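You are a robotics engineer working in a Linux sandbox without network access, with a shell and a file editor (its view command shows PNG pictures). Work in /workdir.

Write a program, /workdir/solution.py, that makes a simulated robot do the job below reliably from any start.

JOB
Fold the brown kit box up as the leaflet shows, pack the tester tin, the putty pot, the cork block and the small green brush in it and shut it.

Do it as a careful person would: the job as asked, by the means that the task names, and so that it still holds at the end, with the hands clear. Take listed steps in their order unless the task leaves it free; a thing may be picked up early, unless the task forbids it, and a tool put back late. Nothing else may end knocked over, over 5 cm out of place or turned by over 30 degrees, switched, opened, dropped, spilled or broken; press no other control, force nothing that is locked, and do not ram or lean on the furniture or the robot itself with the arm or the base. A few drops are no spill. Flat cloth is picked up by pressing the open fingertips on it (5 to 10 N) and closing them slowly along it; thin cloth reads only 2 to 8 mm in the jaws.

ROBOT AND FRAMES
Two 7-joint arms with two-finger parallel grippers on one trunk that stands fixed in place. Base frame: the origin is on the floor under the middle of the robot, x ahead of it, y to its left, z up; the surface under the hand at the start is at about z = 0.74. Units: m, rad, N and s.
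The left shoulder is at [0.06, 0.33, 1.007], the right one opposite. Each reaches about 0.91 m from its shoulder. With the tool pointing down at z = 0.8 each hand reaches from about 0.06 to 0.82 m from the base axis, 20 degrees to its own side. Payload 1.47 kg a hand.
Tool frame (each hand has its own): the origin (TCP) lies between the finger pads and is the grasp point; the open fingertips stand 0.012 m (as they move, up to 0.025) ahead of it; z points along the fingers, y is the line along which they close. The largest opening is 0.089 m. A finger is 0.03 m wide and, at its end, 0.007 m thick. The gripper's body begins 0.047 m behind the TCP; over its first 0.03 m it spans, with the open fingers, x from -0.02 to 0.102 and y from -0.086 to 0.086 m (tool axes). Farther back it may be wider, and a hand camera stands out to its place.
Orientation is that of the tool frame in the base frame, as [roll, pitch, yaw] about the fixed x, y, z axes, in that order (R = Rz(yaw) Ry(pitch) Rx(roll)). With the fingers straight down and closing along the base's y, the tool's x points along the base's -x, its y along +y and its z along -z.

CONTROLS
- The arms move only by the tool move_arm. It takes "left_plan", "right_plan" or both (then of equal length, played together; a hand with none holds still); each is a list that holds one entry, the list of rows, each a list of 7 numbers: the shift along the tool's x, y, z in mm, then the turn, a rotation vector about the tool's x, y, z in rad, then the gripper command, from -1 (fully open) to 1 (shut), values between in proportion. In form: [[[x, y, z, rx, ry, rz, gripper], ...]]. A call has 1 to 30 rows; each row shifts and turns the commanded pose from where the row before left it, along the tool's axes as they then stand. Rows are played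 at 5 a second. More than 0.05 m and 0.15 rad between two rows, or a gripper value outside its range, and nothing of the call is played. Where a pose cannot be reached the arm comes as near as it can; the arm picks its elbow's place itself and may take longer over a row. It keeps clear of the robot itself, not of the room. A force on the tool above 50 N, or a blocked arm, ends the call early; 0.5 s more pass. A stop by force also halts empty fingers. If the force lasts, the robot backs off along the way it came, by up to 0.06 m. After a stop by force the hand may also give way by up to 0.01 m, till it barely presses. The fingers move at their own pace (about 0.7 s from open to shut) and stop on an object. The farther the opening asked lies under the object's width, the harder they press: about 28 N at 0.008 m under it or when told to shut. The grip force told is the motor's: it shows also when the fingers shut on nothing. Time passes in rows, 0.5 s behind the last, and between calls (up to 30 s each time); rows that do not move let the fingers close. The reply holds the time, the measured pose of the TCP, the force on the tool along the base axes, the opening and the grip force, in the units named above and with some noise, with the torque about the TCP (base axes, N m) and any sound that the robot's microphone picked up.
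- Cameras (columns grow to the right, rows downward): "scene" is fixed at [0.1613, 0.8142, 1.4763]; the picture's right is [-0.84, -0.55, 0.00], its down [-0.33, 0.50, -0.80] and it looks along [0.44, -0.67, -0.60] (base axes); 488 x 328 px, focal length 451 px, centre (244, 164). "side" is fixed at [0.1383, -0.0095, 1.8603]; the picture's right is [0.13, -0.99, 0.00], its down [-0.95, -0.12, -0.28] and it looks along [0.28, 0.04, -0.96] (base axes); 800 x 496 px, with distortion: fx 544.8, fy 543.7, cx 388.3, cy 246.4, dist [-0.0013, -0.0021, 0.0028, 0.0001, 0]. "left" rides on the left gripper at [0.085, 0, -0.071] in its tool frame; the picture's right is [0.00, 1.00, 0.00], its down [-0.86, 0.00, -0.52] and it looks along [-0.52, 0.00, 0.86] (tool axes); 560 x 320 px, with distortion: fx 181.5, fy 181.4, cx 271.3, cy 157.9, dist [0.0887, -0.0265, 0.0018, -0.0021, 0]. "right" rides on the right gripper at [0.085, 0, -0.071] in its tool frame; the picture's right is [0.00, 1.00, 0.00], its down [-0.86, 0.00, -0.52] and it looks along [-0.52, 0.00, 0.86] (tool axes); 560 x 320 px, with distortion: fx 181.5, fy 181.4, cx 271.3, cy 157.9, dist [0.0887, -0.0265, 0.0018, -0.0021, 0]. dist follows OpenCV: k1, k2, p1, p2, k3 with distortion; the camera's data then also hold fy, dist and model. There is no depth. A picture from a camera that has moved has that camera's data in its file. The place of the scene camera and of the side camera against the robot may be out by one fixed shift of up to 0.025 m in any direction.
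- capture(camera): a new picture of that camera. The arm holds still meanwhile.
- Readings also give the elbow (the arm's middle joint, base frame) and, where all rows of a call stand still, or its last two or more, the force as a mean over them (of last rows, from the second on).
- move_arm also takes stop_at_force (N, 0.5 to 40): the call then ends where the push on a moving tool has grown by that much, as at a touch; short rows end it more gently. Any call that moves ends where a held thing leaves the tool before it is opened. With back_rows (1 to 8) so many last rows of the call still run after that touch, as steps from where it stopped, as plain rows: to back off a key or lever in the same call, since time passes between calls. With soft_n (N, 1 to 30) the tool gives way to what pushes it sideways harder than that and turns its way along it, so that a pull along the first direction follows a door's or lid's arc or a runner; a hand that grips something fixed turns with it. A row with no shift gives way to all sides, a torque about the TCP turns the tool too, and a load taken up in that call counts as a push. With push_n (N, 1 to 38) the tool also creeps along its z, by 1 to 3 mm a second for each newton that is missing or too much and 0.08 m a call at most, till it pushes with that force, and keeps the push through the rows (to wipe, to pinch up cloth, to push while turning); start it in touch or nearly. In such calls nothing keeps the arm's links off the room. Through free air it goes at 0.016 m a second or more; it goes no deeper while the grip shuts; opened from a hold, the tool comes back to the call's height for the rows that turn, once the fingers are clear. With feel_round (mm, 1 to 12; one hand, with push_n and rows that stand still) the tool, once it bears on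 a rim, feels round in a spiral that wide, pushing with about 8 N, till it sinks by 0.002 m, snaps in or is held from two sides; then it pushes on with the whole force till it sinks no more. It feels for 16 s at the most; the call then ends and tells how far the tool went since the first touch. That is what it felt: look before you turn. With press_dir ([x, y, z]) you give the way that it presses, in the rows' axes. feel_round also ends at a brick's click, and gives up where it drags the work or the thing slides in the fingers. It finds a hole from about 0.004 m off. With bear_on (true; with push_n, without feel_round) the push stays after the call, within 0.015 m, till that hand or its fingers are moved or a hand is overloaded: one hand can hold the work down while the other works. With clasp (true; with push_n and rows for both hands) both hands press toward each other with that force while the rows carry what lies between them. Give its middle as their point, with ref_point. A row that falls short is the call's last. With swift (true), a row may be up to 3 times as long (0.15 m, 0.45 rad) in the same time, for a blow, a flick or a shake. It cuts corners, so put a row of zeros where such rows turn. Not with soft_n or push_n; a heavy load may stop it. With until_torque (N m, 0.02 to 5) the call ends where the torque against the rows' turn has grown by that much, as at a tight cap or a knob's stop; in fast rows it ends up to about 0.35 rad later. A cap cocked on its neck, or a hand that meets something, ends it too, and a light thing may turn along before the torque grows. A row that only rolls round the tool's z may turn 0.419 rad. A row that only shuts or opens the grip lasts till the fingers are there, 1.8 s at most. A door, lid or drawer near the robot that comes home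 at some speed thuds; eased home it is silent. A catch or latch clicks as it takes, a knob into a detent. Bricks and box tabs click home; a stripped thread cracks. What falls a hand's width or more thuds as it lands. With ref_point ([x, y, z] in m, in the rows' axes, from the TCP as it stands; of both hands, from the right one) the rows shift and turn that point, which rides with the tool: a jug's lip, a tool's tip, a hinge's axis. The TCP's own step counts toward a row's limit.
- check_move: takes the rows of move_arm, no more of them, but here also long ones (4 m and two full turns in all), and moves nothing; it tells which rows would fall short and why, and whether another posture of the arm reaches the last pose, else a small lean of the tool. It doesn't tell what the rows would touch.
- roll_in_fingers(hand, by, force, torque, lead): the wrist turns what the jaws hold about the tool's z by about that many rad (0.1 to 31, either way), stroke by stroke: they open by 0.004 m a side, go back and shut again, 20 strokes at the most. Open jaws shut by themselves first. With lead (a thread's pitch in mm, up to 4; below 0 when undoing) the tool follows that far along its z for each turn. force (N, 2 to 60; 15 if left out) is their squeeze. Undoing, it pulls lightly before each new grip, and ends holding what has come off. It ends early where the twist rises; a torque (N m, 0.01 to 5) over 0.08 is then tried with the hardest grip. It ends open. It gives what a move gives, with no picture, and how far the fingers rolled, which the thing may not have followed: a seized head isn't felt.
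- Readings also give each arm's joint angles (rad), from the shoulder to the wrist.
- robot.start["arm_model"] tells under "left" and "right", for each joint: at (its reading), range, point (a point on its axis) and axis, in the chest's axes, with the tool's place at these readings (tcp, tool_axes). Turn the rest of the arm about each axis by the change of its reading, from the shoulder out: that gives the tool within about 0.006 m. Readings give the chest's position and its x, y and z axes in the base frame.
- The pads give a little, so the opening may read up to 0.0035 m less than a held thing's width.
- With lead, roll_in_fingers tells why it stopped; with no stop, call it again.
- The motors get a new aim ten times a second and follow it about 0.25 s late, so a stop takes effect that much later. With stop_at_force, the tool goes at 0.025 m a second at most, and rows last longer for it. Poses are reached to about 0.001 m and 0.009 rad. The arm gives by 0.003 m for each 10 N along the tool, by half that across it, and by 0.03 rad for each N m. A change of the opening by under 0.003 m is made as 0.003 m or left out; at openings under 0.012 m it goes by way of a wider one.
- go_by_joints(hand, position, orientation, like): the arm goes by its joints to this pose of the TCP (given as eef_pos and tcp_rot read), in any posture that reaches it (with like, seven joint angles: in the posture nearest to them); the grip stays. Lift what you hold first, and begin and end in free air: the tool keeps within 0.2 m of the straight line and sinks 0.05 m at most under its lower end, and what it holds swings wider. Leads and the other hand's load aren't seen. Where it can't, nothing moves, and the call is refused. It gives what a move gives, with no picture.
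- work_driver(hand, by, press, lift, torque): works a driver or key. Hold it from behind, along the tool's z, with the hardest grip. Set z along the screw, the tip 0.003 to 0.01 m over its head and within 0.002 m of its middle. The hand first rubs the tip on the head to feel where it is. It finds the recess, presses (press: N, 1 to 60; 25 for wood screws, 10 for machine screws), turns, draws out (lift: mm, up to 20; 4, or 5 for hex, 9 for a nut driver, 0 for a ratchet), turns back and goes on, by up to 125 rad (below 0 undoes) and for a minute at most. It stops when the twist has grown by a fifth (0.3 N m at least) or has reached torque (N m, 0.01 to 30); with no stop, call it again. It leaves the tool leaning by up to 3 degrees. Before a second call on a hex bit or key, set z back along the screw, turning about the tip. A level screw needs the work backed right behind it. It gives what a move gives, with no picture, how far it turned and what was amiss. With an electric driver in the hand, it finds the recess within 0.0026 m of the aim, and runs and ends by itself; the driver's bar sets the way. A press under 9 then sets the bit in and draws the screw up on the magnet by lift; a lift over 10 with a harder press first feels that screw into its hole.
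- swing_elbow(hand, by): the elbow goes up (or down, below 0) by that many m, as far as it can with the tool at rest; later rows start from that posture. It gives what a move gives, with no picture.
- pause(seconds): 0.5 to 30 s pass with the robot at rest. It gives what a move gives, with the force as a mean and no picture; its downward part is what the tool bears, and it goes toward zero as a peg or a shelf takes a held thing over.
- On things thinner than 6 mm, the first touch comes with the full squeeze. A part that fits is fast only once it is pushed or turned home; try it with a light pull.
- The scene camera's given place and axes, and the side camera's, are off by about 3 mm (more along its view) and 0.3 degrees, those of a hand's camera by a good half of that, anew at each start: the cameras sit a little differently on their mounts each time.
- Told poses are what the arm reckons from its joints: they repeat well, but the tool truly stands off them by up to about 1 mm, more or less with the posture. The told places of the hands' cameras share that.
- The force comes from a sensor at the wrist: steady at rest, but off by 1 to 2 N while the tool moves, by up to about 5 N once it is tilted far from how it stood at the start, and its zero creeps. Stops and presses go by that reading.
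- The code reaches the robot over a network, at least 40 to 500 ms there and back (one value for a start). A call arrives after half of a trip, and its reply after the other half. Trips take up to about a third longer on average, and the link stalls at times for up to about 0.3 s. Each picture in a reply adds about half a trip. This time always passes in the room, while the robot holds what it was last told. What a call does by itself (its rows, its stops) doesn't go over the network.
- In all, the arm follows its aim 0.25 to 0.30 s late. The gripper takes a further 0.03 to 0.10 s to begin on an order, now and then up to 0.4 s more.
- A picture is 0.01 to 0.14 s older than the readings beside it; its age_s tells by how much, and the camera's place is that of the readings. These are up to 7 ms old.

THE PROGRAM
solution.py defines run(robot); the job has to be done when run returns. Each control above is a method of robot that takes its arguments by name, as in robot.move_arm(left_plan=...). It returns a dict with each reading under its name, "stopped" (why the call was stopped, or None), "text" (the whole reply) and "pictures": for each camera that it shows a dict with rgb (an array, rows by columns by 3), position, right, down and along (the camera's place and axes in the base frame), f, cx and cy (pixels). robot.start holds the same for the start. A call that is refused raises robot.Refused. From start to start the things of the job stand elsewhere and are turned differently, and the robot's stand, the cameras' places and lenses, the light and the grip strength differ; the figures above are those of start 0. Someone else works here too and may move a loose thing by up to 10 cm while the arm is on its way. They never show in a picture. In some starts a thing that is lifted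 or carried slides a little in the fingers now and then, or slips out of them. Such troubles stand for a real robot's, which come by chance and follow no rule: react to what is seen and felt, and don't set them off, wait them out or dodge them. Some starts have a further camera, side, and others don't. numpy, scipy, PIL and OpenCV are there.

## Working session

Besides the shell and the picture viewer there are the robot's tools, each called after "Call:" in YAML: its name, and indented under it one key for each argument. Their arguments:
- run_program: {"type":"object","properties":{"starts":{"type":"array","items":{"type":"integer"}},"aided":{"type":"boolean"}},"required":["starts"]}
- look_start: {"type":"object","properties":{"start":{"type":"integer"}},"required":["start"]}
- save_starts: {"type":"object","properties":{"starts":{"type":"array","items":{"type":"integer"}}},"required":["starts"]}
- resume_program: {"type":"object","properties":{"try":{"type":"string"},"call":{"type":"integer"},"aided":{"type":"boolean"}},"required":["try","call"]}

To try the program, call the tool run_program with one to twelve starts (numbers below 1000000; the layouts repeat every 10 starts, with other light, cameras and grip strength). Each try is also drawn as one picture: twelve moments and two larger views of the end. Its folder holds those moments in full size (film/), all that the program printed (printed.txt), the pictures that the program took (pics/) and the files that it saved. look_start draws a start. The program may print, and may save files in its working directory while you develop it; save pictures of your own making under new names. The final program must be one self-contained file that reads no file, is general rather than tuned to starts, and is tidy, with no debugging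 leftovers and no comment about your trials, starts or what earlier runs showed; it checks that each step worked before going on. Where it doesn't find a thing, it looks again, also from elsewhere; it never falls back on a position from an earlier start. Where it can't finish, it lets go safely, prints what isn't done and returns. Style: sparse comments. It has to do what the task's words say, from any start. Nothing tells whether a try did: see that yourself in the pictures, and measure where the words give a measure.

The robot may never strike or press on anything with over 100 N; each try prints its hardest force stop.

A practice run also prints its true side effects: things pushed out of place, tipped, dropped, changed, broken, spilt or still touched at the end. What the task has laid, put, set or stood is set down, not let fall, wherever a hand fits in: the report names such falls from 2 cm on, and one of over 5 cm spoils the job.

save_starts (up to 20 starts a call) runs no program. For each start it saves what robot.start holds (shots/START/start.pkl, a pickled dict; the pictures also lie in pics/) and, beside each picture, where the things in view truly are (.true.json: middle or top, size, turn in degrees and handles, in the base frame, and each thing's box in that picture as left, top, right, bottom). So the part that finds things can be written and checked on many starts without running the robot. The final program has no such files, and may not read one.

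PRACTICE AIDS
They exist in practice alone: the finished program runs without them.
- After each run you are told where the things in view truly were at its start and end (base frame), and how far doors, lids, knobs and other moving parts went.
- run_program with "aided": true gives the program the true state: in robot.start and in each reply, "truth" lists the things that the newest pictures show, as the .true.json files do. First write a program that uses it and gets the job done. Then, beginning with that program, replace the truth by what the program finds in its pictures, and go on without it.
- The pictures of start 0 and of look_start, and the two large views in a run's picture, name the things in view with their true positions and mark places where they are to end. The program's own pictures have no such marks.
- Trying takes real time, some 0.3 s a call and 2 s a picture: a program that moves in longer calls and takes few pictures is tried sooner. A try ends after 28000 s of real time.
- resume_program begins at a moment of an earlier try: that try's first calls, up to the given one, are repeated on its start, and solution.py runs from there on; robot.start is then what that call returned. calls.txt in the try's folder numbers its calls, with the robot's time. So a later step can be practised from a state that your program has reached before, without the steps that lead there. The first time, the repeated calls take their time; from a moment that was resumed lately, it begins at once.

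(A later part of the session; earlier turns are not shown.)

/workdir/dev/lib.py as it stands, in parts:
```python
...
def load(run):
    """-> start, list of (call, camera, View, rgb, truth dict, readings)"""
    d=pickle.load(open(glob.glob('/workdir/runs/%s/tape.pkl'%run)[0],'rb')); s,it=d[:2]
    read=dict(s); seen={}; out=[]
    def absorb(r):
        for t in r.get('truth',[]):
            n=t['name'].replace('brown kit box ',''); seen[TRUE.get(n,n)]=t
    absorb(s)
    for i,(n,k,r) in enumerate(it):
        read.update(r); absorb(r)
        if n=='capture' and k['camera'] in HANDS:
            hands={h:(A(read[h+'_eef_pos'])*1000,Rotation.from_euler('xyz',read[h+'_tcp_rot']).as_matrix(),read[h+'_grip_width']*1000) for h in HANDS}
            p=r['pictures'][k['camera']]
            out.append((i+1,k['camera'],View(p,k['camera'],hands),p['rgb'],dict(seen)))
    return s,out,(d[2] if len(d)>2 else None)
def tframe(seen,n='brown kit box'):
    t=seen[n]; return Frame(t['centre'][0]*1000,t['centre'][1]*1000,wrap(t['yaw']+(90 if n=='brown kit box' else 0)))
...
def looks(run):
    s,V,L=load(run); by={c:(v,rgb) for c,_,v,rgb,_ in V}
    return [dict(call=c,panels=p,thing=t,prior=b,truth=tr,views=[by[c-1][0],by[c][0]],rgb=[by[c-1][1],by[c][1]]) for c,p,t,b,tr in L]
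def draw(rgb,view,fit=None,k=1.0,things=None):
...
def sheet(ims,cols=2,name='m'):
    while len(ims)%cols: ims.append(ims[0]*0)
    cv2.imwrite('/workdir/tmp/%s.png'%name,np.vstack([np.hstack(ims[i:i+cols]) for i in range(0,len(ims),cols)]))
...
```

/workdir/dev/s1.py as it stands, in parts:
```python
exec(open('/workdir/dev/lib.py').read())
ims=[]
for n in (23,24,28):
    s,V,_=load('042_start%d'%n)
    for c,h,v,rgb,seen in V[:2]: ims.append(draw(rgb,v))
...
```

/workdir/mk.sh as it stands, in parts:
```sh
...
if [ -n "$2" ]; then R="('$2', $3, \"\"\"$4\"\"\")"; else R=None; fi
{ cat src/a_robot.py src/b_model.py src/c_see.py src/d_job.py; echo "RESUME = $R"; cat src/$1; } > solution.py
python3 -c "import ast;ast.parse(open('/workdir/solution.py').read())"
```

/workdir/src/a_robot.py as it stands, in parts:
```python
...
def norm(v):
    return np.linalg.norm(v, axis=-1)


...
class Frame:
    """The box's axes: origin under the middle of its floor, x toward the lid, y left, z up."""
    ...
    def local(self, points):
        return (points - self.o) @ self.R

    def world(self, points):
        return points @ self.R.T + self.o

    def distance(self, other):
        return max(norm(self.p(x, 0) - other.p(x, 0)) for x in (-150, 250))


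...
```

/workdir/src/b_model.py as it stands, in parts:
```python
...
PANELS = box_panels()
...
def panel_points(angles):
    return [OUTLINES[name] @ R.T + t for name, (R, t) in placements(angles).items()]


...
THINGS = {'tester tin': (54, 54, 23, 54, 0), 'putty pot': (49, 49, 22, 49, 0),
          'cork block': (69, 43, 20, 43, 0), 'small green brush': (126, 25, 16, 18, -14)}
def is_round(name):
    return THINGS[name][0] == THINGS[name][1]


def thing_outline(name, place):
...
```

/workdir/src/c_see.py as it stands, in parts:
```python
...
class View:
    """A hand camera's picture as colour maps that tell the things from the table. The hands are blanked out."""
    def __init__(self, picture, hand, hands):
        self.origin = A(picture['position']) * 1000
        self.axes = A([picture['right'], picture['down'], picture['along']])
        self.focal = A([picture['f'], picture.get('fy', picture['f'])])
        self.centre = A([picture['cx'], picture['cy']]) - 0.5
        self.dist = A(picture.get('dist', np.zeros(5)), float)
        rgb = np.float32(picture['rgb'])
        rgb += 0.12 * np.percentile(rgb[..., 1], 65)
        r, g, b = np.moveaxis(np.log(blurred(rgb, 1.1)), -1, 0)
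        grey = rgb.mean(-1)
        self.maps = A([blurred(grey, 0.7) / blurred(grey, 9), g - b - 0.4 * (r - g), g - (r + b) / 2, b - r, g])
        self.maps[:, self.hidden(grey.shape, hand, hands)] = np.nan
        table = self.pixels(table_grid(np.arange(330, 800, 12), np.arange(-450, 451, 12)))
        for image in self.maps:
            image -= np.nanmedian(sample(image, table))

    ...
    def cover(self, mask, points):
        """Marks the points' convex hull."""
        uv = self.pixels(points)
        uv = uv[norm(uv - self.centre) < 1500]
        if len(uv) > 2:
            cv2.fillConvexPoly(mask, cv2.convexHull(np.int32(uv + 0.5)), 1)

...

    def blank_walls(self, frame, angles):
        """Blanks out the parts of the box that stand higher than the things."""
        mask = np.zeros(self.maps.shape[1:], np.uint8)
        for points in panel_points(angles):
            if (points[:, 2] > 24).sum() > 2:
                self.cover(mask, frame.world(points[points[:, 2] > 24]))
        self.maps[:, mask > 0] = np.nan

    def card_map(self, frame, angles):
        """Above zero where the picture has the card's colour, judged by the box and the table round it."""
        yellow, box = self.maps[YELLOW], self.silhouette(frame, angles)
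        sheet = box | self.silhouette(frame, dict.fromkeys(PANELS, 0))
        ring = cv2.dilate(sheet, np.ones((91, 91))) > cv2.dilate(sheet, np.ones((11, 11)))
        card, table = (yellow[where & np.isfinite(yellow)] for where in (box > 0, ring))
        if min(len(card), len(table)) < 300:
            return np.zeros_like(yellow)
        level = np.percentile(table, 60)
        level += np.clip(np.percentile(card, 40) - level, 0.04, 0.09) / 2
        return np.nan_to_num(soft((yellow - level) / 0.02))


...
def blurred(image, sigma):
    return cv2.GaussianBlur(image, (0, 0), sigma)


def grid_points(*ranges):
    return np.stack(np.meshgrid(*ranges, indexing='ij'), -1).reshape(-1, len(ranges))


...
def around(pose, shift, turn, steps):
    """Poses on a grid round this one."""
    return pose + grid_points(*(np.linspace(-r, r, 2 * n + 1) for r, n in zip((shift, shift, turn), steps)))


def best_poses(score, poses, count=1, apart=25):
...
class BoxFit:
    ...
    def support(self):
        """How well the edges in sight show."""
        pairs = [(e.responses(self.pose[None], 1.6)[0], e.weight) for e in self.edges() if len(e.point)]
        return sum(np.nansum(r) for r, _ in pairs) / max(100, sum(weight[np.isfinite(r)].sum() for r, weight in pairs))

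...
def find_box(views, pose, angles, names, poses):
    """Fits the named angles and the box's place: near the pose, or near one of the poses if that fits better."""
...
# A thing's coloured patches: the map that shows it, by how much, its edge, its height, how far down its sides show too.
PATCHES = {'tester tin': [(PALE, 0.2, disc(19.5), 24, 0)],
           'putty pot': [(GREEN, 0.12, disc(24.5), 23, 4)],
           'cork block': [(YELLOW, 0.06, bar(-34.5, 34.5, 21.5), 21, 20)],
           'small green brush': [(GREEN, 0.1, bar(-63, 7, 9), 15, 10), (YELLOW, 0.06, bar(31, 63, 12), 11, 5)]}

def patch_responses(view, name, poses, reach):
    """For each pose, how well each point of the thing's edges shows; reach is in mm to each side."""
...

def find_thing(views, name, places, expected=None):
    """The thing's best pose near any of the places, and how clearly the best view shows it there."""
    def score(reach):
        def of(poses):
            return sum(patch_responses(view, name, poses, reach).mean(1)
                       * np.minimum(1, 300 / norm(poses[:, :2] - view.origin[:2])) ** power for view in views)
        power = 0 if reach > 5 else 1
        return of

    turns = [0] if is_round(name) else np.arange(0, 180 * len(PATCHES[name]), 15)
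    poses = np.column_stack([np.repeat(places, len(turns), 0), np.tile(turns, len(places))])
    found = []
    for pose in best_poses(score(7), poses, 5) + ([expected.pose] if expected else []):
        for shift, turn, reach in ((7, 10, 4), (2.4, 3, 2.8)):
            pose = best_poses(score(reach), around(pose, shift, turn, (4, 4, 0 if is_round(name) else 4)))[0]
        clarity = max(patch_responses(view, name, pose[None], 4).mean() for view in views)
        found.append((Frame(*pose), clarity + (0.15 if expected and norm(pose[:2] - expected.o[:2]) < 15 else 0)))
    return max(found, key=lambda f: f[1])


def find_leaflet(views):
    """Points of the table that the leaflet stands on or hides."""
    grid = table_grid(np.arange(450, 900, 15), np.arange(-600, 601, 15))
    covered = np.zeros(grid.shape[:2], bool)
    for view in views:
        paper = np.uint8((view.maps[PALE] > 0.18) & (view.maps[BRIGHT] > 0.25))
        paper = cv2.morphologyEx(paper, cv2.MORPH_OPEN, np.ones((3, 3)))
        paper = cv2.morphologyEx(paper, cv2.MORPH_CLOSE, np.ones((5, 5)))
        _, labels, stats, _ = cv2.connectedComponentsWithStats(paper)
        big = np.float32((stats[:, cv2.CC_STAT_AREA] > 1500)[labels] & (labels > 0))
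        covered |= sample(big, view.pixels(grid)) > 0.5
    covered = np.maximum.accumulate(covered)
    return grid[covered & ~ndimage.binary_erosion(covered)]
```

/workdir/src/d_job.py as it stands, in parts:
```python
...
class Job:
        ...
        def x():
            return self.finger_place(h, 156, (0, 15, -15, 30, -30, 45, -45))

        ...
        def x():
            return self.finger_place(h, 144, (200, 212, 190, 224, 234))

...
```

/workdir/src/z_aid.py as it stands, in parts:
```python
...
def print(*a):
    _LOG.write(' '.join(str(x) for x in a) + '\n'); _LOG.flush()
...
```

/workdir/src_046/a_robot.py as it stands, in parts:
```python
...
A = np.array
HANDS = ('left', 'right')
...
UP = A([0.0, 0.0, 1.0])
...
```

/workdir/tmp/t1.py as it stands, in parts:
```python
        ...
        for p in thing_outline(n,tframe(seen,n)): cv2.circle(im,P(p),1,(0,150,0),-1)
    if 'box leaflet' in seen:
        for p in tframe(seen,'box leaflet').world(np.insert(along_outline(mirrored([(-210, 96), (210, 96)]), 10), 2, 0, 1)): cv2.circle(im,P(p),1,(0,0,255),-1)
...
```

```bash
cd /workdir && python3 - <<'E'
s=open('src/c_see.py').read()
s=s.replace("""        self.maps = A([blurred(grey, 0.7) / blurred(grey, 9), g - b - 0.4 * (r - g), g - (r + b) / 2, b - r, g])
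""","""        green = g - (r + b) / 2
        self.maps = A([blurred(grey, 0.7) / blurred(grey, 9), g - b - 0.4 * (r - g), green, b - r - green, g])
""")
old=s[s.index("    def blank_walls("):s.index("    def card_map(")]
new='''    def blank(self, solids):
        mask = np.zeros(self.maps.shape[1:], np.uint8)
        for points in solids:
            self.cover(mask, points)
        self.maps[:, mask > 0] = np.nan

'''
s=s.replace(old,new)
open('src/c_see.py','w').write(s)
E
cat > dev/s2.py <<'E'
exec(open('/workdir/dev/lib.py').read())
import time,json
def startviews(s):
    hands={h:(A(s[h+'_eef_pos'])*1000,Rotation.from_euler('xyz',s[h+'_tcp_rot']).as_matrix(),s[h+'_grip_width']*1000) for h in HANDS}
    return [View(s['pictures'][h],h,hands) for h in HANDS]
TR={n%10:load('042_start%d'%n) for n in range(20,30)}
flat=dict.fromkeys(PANELS,0.0)
mode=sys.argv[1]; ims=[]
for n in (range(20,30) if mode!='shots' else range(20)):
    s,V,_=TR[n%10]; seen=V[-1][4]
    views=startviews(pickle.load(open('/workdir/shots/%d/start.pkl'%n,'rb'))) if mode=='shots' else [v[2] for v in V[:2]]+(startviews(s) if mode=='both' else [])
    t0=time.time()
    pose=A([500.,0,0])
    f=find_box(views,pose,flat,(),pose+grid_points(np.arange(-180,181,12),np.arange(-264,265,12),np.arange(-50,51,5)))
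    t1=time.time(); B=Frame(*f.pose)
    out='%d box %.0f sup %.2f |'%(n,B.distance(tframe(seen)),f.support())
    leaf=find_leaflet(views)
    places=grid_points(np.arange(280,761,8),np.arange(-520,521,8))
    d=places[:,None]-leaf[:,:2]
    places=places[~((d[...,0]>-15)&(abs(d[...,1])<15)).any(1)]
    for k in ('putty pot','small green brush','tester tin','cork block'):
        F=tframe(seen,k)
        G,cl=find_thing(views,k,places)
        _,fl=find_thing(views,k,places[norm(places-F.o[:2])>70])
        for v in views: v.blank([np.vstack([thing_outline(k,G),thing_outline(k,G)-THINGS[k][2]*UP])])
        out+=' %s %.0f %.2f/%.2f'%(k[:4],norm(G.o-F.o),cl,fl)+('(%d,%d)'%(*_.o[:2],) if fl>.58 else '')
    print(out,flush=True)
    im=np.full((230,220,3),255,np.uint8)
    def px(p): return (int(120-p[1]/5.8+10),int(215-(p[0]-200)/3.6))
    def px(p): return (int(130-p[1]/5),int(200-(p[0]-200)/5))
    for p in leaf: cv2.circle(im,px(p),1,(0,0,255),-1)
    for p in B.world(np.vstack(panel_points(flat))): cv2.circle(im,px(p),0,(0,90,160),-1)
    for k in THINGS:
        for p in thing_outline(k,tframe(seen,k)): cv2.circle(im,px(p),0,(0,160,0),-1)
    for V_ in V:
        if 'box leaflet' in V_[4]:
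            t=V_[4]['box leaflet']; cv2.circle(im,px(A(t['centre'])*1000),3,(255,0,0),-1)
            if V_ is V[-1] and n<24: print({a:t[a] for a in ('centre','size','yaw')})
    cv2.putText(im,str(n),(5,15),0,.5,(0,0,0)); ims.append(im)
sheet(ims,5,'leaf_'+mode)
E
export OMP_NUM_THREADS=1; (python3 -u dev/s2.py shots > tmp/s2b.txt 2>&1 &) ; python3 -u dev/s2.py home; sleep 120; cat tmp/s2b.txt
```

```text
20 box 2 sup 0.19 | putt 3 0.95/0.35 smal 6 0.87/0.30 test 0 0.74/0.42 cork 1 0.79/0.56
21 box 3 sup 0.30 | putt 2 0.94/0.43 smal 2 0.87/0.45 test 2 0.66/0.41 cork 1 0.74/0.48
{'centre': [0.758, 0.413, 0.873], 'size': [0.42, 0.193, 0.265], 'yaw': -89.0}
22 box 2 sup 0.25 | putt 1 0.95/0.42 smal 5 0.87/0.49 test 1 0.65/0.40 cork 4 0.78/0.38
23 box 3 sup 0.23 | putt 1 0.94/0.45 smal 3 0.84/0.43 test 262 0.41/0.41 cork 2 0.73/0.35
24 box 1 sup 0.21 | putt 3 0.92/0.43 smal 3 0.79/0.50 test 2 0.83/0.44 cork 4 0.61/0.35
25 box 2 sup 0.31 | putt 2 0.94/0.43 smal 3 0.88/0.47 test 2 0.76/0.40 cork 3 0.85/0.43
26 box 4 sup 0.33 | putt 1 0.94/0.42 smal 1 0.89/0.53 test 3 0.79/0.42 cork 1 0.81/0.41
27 box 3 sup 0.29 | putt 3 0.92/0.51 smal 3 0.83/0.60(546,-319) test 2 0.83/0.41 cork 2 0.70/0.40
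28 box 2 sup 0.33 | putt 3 0.93/0.39 smal 4 0.90/0.29 test 2 0.80/0.41 cork 2 0.75/0.40
29 box 2 sup 0.30 | putt 2 0.92/0.37 smal 3 0.78/0.36 test 3 0.77/0.41 cork 1 0.82/0.44
0 box 4 sup 0.27 | putt 5 0.85/0.36 smal 3 0.90/0.57 test 334 0.42/0.42 cork 5 0.84/0.30
1 box 2 sup 0.30 | putt 1 0.69/0.43 smal 2 0.90/0.39 test 457 0.45/0.45 cork 3 0.87/0.31
{'centre': [0.758, 0.413, 0.873], 'size': [0.42, 0.193, 0.265], 'yaw': -89.0}
2 box 2 sup 0.28 | putt 2 0.92/0.40 smal 1 0.86/0.49 test 1 0.78/0.40 cork 1 0.87/0.34
3 box 3 sup 0.29 | putt 4 0.94/0.45 smal 4 0.89/0.56 test 274 0.40/0.40 cork 1 0.87/0.35
4 box 2 sup 0.23 | putt 2 0.93/0.39 smal 2 0.88/0.52 test 3 0.88/0.36 cork 1 0.80/0.36
{'centre': [0.802, 0.459, 0.873], 'size': [0.42, 0.193, 0.265], 'yaw': -98.0}
5 box 5 sup 0.27 | putt 4 0.92/0.37 smal 4 0.86/0.40 test 4 0.54/0.46 cork 5 0.87/0.29
{'centre': [0.816, 0.436, 0.873], 'size': [0.42, 0.193, 0.265], 'yaw': -90.0}
6 box 1 sup 0.32 | putt 4 0.92/0.44 smal 3 0.88/0.51 test 2 0.77/0.46 cork 2 0.89/0.55
{'centre': [0.734, 0.362, 0.873], 'size': [0.42, 0.193, 0.265], 'yaw': -96.0}
7 box 3 sup 0.31 | putt 2 0.93/0.43 smal 1 0.86/0.29 test 274 0.36/0.36 cork 15 0.62/0.32
8 box 2 sup 0.23 | putt 2 0.91/0.42 smal 2 0.89/0.43 test 307 0.45/0.45 cork 4 0.81/0.39
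{'centre': [0.735, 0.341, 0.873], 'size': [0.42, 0.193, 0.265], 'yaw': -85.0}
9 box 2 sup 0.30 | putt 2 0.88/0.36 smal 2 0.91/0.48 test 270 0.44/0.44 cork 2 0.86/0.35
{'centre': [0.737, 0.464, 0.873], 'size': [0.42, 0.193, 0.265], 'yaw': -104.0}
10 box 3 sup 0.28 | putt 4 0.93/0.33 smal 5 0.87/0.33 test 3 0.75/0.45 cork 3 0.93/0.41
11 box 1 sup 0.28 | putt 2 0.91/0.42 smal 4 0.86/0.51 test 7 0.77/0.39 cork 3 0.88/0.30
{'centre': [0.758, 0.413, 0.873], 'size': [0.42, 0.193, 0.265], 'yaw': -89.0}
12 box 4 sup 0.26 | putt 3 0.94/0.40 smal 2 0.86/0.52 test 2 0.82/0.40 cork 3 0.84/0.36
13 box 5 sup 0.31 | putt 2 0.93/0.42 smal 4 0.90/0.44 test 1 0.76/0.42 cork 2 0.84/0.34
14 box 3 sup 0.29 | putt 2 0.93/0.35 smal 4 0.85/0.34 test 1 0.65/0.36 cork 1 0.87/0.65(745,404)
{'centre': [0.802, 0.459, 0.873], 'size': [0.42, 0.193, 0.265], 'yaw': -98.0}
15 box 3 sup 0.22 | putt 5 0.94/0.37 smal 4 0.89/0.40 test 1 0.63/0.38 cork 1 0.86/0.55
{'centre': [0.816, 0.436, 0.873], 'size': [0.42, 0.193, 0.265], 'yaw': -90.0}
16 box 4 sup 0.27 | putt 0 0.91/0.47 smal 2 0.87/0.56 test 17 0.48/0.35 cork 3 0.87/0.66(673,319)
{'centre': [0.734, 0.362, 0.873], 'size': [0.42, 0.193, 0.265], 'yaw': -96.0}
17 box 2 sup 0.32 | putt 2 0.92/0.42 smal 2 0.90/0.60(549,-318) test 1 0.62/0.36 cork 1 0.84/0.31
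```

View /workdir/tmp/leaf_home.png

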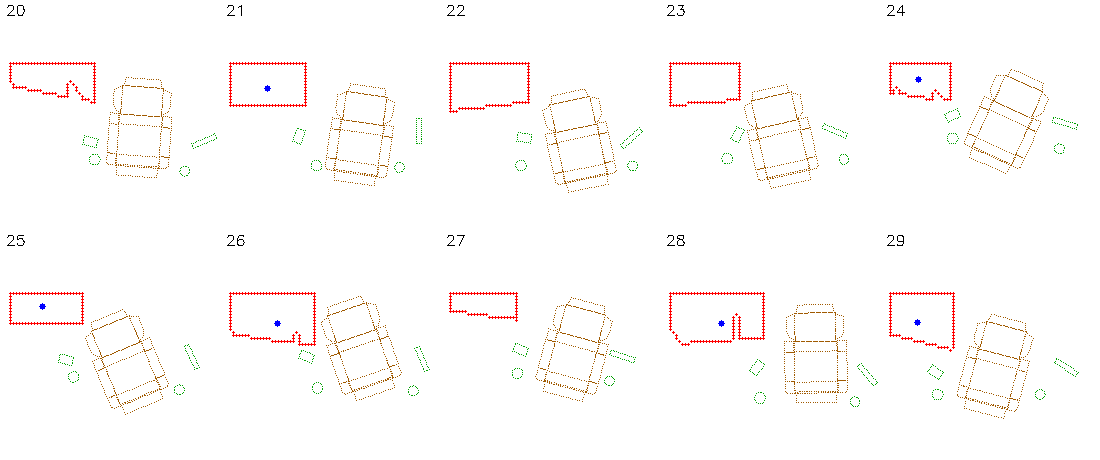

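```bash
cd /workdir && python3 - <<'E'
s=open('src/c_see.py').read()
s=s.replace("""        green = g - (r + b) / 2
        self.maps = A([blurred(grey, 0.7) / blurred(grey, 9), g - b - 0.4 * (r - g), green, b - r - green, g])
""","""        self.maps = A([blurred(grey, 0.7) / blurred(grey, 9), g - b - 0.4 * (r - g), g - (r + b) / 2, b - r, g])
""")
old=s[s.index('def find_thing('):s.index('def find_leaflet(')]
new='''def find_thing(views, name, places, expected=None):
    """The thing's best pose near any of the places, and how clearly the best view shows it there."""
    def shown(poses, reach):
        return A([patch_responses(view, name, poses, reach).mean(1) for view in views])

    def weighted(poses, reach):
        nearness = [np.minimum(1, 300 / norm(poses[:, :2] - view.origin[:2])) for view in views]
        return (shown(poses, reach) * nearness).sum(0)

    turns = [0] if is_round(name) else np.arange(0, 180 * len(PATCHES[name]), 15)
    poses = np.column_stack([np.repeat(places, len(turns), 0), np.tile(turns, len(places))])
    rough = best_poses(lambda p: (shown(p, 6) ** 3).sum(0), poses, 8)
    found = []
    for pose in rough + ([expected.pose] if expected else []):
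        for shift, turn, reach in ((7, 10, 4), (2.4, 3, 2.8)):
            pose = best_poses(lambda p: weighted(p, reach), around(pose, shift, turn, (4, 4, 0 if is_round(name) else 4)))[0]
        familiar = expected and norm(pose[:2] - expected.o[:2]) < 15
        found.append((Frame(*pose), shown(pose[None], 4).max() + (0.15 if familiar else 0)))
    return max(found, key=lambda f: f[1])


'''
s=s.replace(old,new)
open('src/c_see.py','w').write(s)
E
export OMP_NUM_THREADS=1; (python3 -u dev/s2.py shots > tmp/s2b.txt 2>&1 &) ; python3 -u dev/s2.py home | grep -v centre; sleep 150; grep -v centre tmp/s2b.txt
```

```text
20 box 2 sup 0.19 | putt 3 0.95/0.35 smal 6 0.87/0.49 test 0 0.78/0.40 cork 1 0.79/0.56
21 box 3 sup 0.30 | putt 2 0.94/0.43 smal 2 0.87/0.47 test 2 0.69/0.40 cork 1 0.74/0.48
22 box 2 sup 0.25 | putt 1 0.95/0.42 smal 5 0.87/0.49 test 1 0.72/0.40 cork 4 0.78/0.41
23 box 3 sup 0.23 | putt 1 0.94/0.45 smal 4 0.84/0.43 test 5 0.72/0.41 cork 2 0.73/0.40
24 box 1 sup 0.21 | putt 3 0.92/0.43 smal 4 0.80/0.50 test 2 0.83/0.42 cork 4 0.61/0.38
25 box 2 sup 0.31 | putt 2 0.94/0.43 smal 3 0.88/0.47 test 1 0.78/0.42 cork 3 0.85/0.43
26 box 4 sup 0.33 | putt 1 0.94/0.42 smal 2 0.89/0.53 test 3 0.82/0.43 cork 1 0.81/0.46
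27 box 3 sup 0.29 | putt 3 0.92/0.42 smal 3 0.83/0.60(546,-319) test 2 0.86/0.39 cork 2 0.70/0.41
28 box 2 sup 0.33 | putt 3 0.93/0.39 smal 4 0.90/0.55 test 2 0.83/0.39 cork 2 0.75/0.40
29 box 2 sup 0.30 | putt 2 0.92/0.37 smal 3 0.78/0.40 test 3 0.83/0.40 cork 1 0.83/0.44grep: tmp/s2b.txt: binary file matches
```

```bash
cd /workdir && sleep 20; grep -av centre tmp/s2b.txt | tr -d '\000' | cut -c1-130; OMP_NUM_THREADS=1 python3 - <<'E'
exec(open('/workdir/dev/lib.py').read())
L=looks('047_start5'); l=L[29]
print([(i,x['thing']) for i,x in enumerate(L) if x['thing']])
F=tframe(l['truth'],'cork block'); B=tframe(l['truth']); print(B.local(F.o),l['truth']['cork block'])
sheet([draw(r,v,things={'cork block':F}) for r,v in zip(l['rgb'],l['views'])])
E
grep -n -A12 'packing the cork' runs/047_start5/log.txt | cut -c1-220
```

```text
0 box 4 sup 0.27 | putt 5 0.86/0.36 smal 3 0.90/0.57 test 4 0.63/0.46 cork 5 0.84/0.70(752,328)
1 box 2 sup 0.30 | putt 1 0.69/0.43 smal 2 0.90/0.50 test 458 0.43/0.43 cork 3 0.87/0.34
2 box 2 sup 0.28 | putt 2 0.92/0.40 smal 1 0.86/0.49 test 1 0.79/0.38 cork 1 0.87/0.38
3 box 3 sup 0.29 | putt 4 0.94/0.45 smal 4 0.89/0.56 test 265 0.39/0.39 cork 1 0.87/0.35
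4 box 2 sup 0.23 | putt 2 0.93/0.39 smal 2 0.88/0.52 test 3 0.88/0.42 cork 1 0.80/0.42
5 box 5 sup 0.27 | putt 4 0.92/0.36 smal 4 0.86/0.50 test 4 0.65/0.45 cork 5 0.87/0.41
6 box 1 sup 0.32 | putt 4 0.92/0.43 smal 3 0.88/0.52 test 2 0.81/0.47 cork 2 0.89/0.55
7 box 3 sup 0.31 | putt 2 0.93/0.43 smal 1 0.86/0.61(549,-318) test 638 0.36/0.36 cork 15 0.62/0.42
8 box 2 sup 0.23 | putt 2 0.90/0.44 smal 2 0.89/0.43 test 1 0.63/0.45 cork 4 0.81/0.52
9 box 2 sup 0.30 | putt 2 0.88/0.36 smal 2 0.90/0.48 test 270 0.45/0.45 cork 2 0.86/0.36
10 box 3 sup 0.28 | putt 4 0.93/0.33 smal 5 0.87/0.50 test 3 0.78/0.43 cork 3 0.93/0.41
11 box 1 sup 0.28 | putt 2 0.91/0.43 smal 4 0.86/0.51 test 5 0.79/0.42 cork 3 0.88/0.48
12 box 4 sup 0.26 | putt 3 0.94/0.40 smal 2 0.86/0.52 test 2 0.86/0.45 cork 3 0.84/0.57
13 box 5 sup 0.31 | putt 2 0.93/0.42 smal 4 0.90/0.44 test 1 0.80/0.41 cork 2 0.84/0.36
14 box 3 sup 0.29 | putt 2 0.93/0.35 smal 4 0.85/0.48 test 1 0.69/0.42 cork 1 0.87/0.65(745,404)
15 box 3 sup 0.22 | putt 5 0.94/0.37 smal 4 0.89/0.44 test 1 0.67/0.37 cork 1 0.86/0.55
16 box 4 sup 0.27 | putt 0 0.91/0.47 smal 2 0.87/0.56 test 2 0.63/0.38 cork 3 0.87/0.66(668,314)
17 box 2 sup 0.32 | putt 2 0.92/0.42 smal 2 0.90/0.60(549,-318) test 1 0.70/0.34 cork 1 0.84/0.45
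18 box 3 sup 0.31 | putt 5 0.90/0.44 smal 5 0.87/0.54 test 3 0.65/0.41 cork 3 0.88/0.54
19 box 3 sup 0.31 | putt 1 0.83/0.37 smal 1 0.91/0.44 test 10 0.52/0.44 cork 3 0.87/0.36
[(24, 'tester tin'), (25, 'tester tin'), (26, 'putty pot'), (27, 'putty pot'), (28, 'cork block'), (29, 'cork block'), (30, 'cork block'), (31, 'cork block'), (32, 'small green brush'), (33, 'small green brush')]
[ -0.6 205.    0. ] {'name': 'cork block', 'centre': [0.475, 0.168, 0.75], 'size': [0.069, 0.043, 0.02], 'yaw': -19.0, 'tilt': 0, 'foot_top_z': [0.74, 0.76]}
154:== packing the cork block
155-#190 349 travel L[73.6,356.7,122.9] F[0.3,0.0,0.4] w89 R[49.5,-230.5,169.3] F[-0.4,-0.0,0.4] w89 
156-  look [472. -37.  -1.] {} cork block [ 72.8 358.3] -102.0 0
157-#193 351 work L[72.8,358.0,10.7] F[0.0,-0.4,0.4] w69 
158-#194 353 work L[72.9,358.0,5.9] F[0.0,-0.2,0.4] w42 
159-#195 354 carry L[72.5,358.6,73.3] F[-0.1,0.3,-0.2] w42 
160-#196 358 carry L[-10.9,181.3,73.6] F[0.4,0.2,0.0] w35 stopped in row 16 (left hand): the held thing left the tool; the commanded pose is now the
161:packing the cork block: stopped in row 16 (left hand): the held thing left the tool; the commanded pose is now the measured one
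162-#197 359 back_off L[-11.3,181.2,76.0] F[0.3,0.1,0.4] w55 R[50.2,-229.9,169.2] F[-0.4,-0.1,0.5] w89 
163-#198 360 back_off L[-11.1,181.5,116.8] F[-0.1,0.2,0.5] w55 R[50.0,-230.1,170.5] F[-0.3,-0.0,0.6] w89 
164-#199 362 travel L[-96.2,224.9,235.9] F[-0.2,-0.4,0.3] R[-89.9,-154.4,236.0] F[-0.6,-0.1,0.7] 
165-#200 366 travel L[72.2,357.3,122.3] F[0.4,-0.3,0.0] w89 R[49.6,-230.0,170.0] F[-0.4,-0.2,0.7] w89 
166-  look [472. -37.  -1.] {} cork block [ -0.6 205. ] -18.0 0
167-#203 369 travel L[-0.8,205.5,122.1] F[-0.1,-0.0,0.2] w89 R[49.8,-229.8,170.0] F[-0.4,-0.1,0.7] w89 
168-  look [472. -37.  -1.] {} cork block [ -0.6 205. ] -18.0 0
169-#206 370 work L[-0.7,204.8,11.4] F[-0.3,-0.4,0.6] w69 
170-#207 373 work L[-0.5,205.2,5.8] F[0.1,-0.2,0.4] w42 
171-#208 374 carry L[-1.3,205.5,74.0] F[0.2,0.3,0.5] w42 
172-#209 376 carry L[-16.9,-1.8,74.2] F[0.2,-0.1,0.1] w42 
173-#210 377 carry L[-16.3,-2.9,12.6] F[-1.5,0.8,7.4] w42 
```

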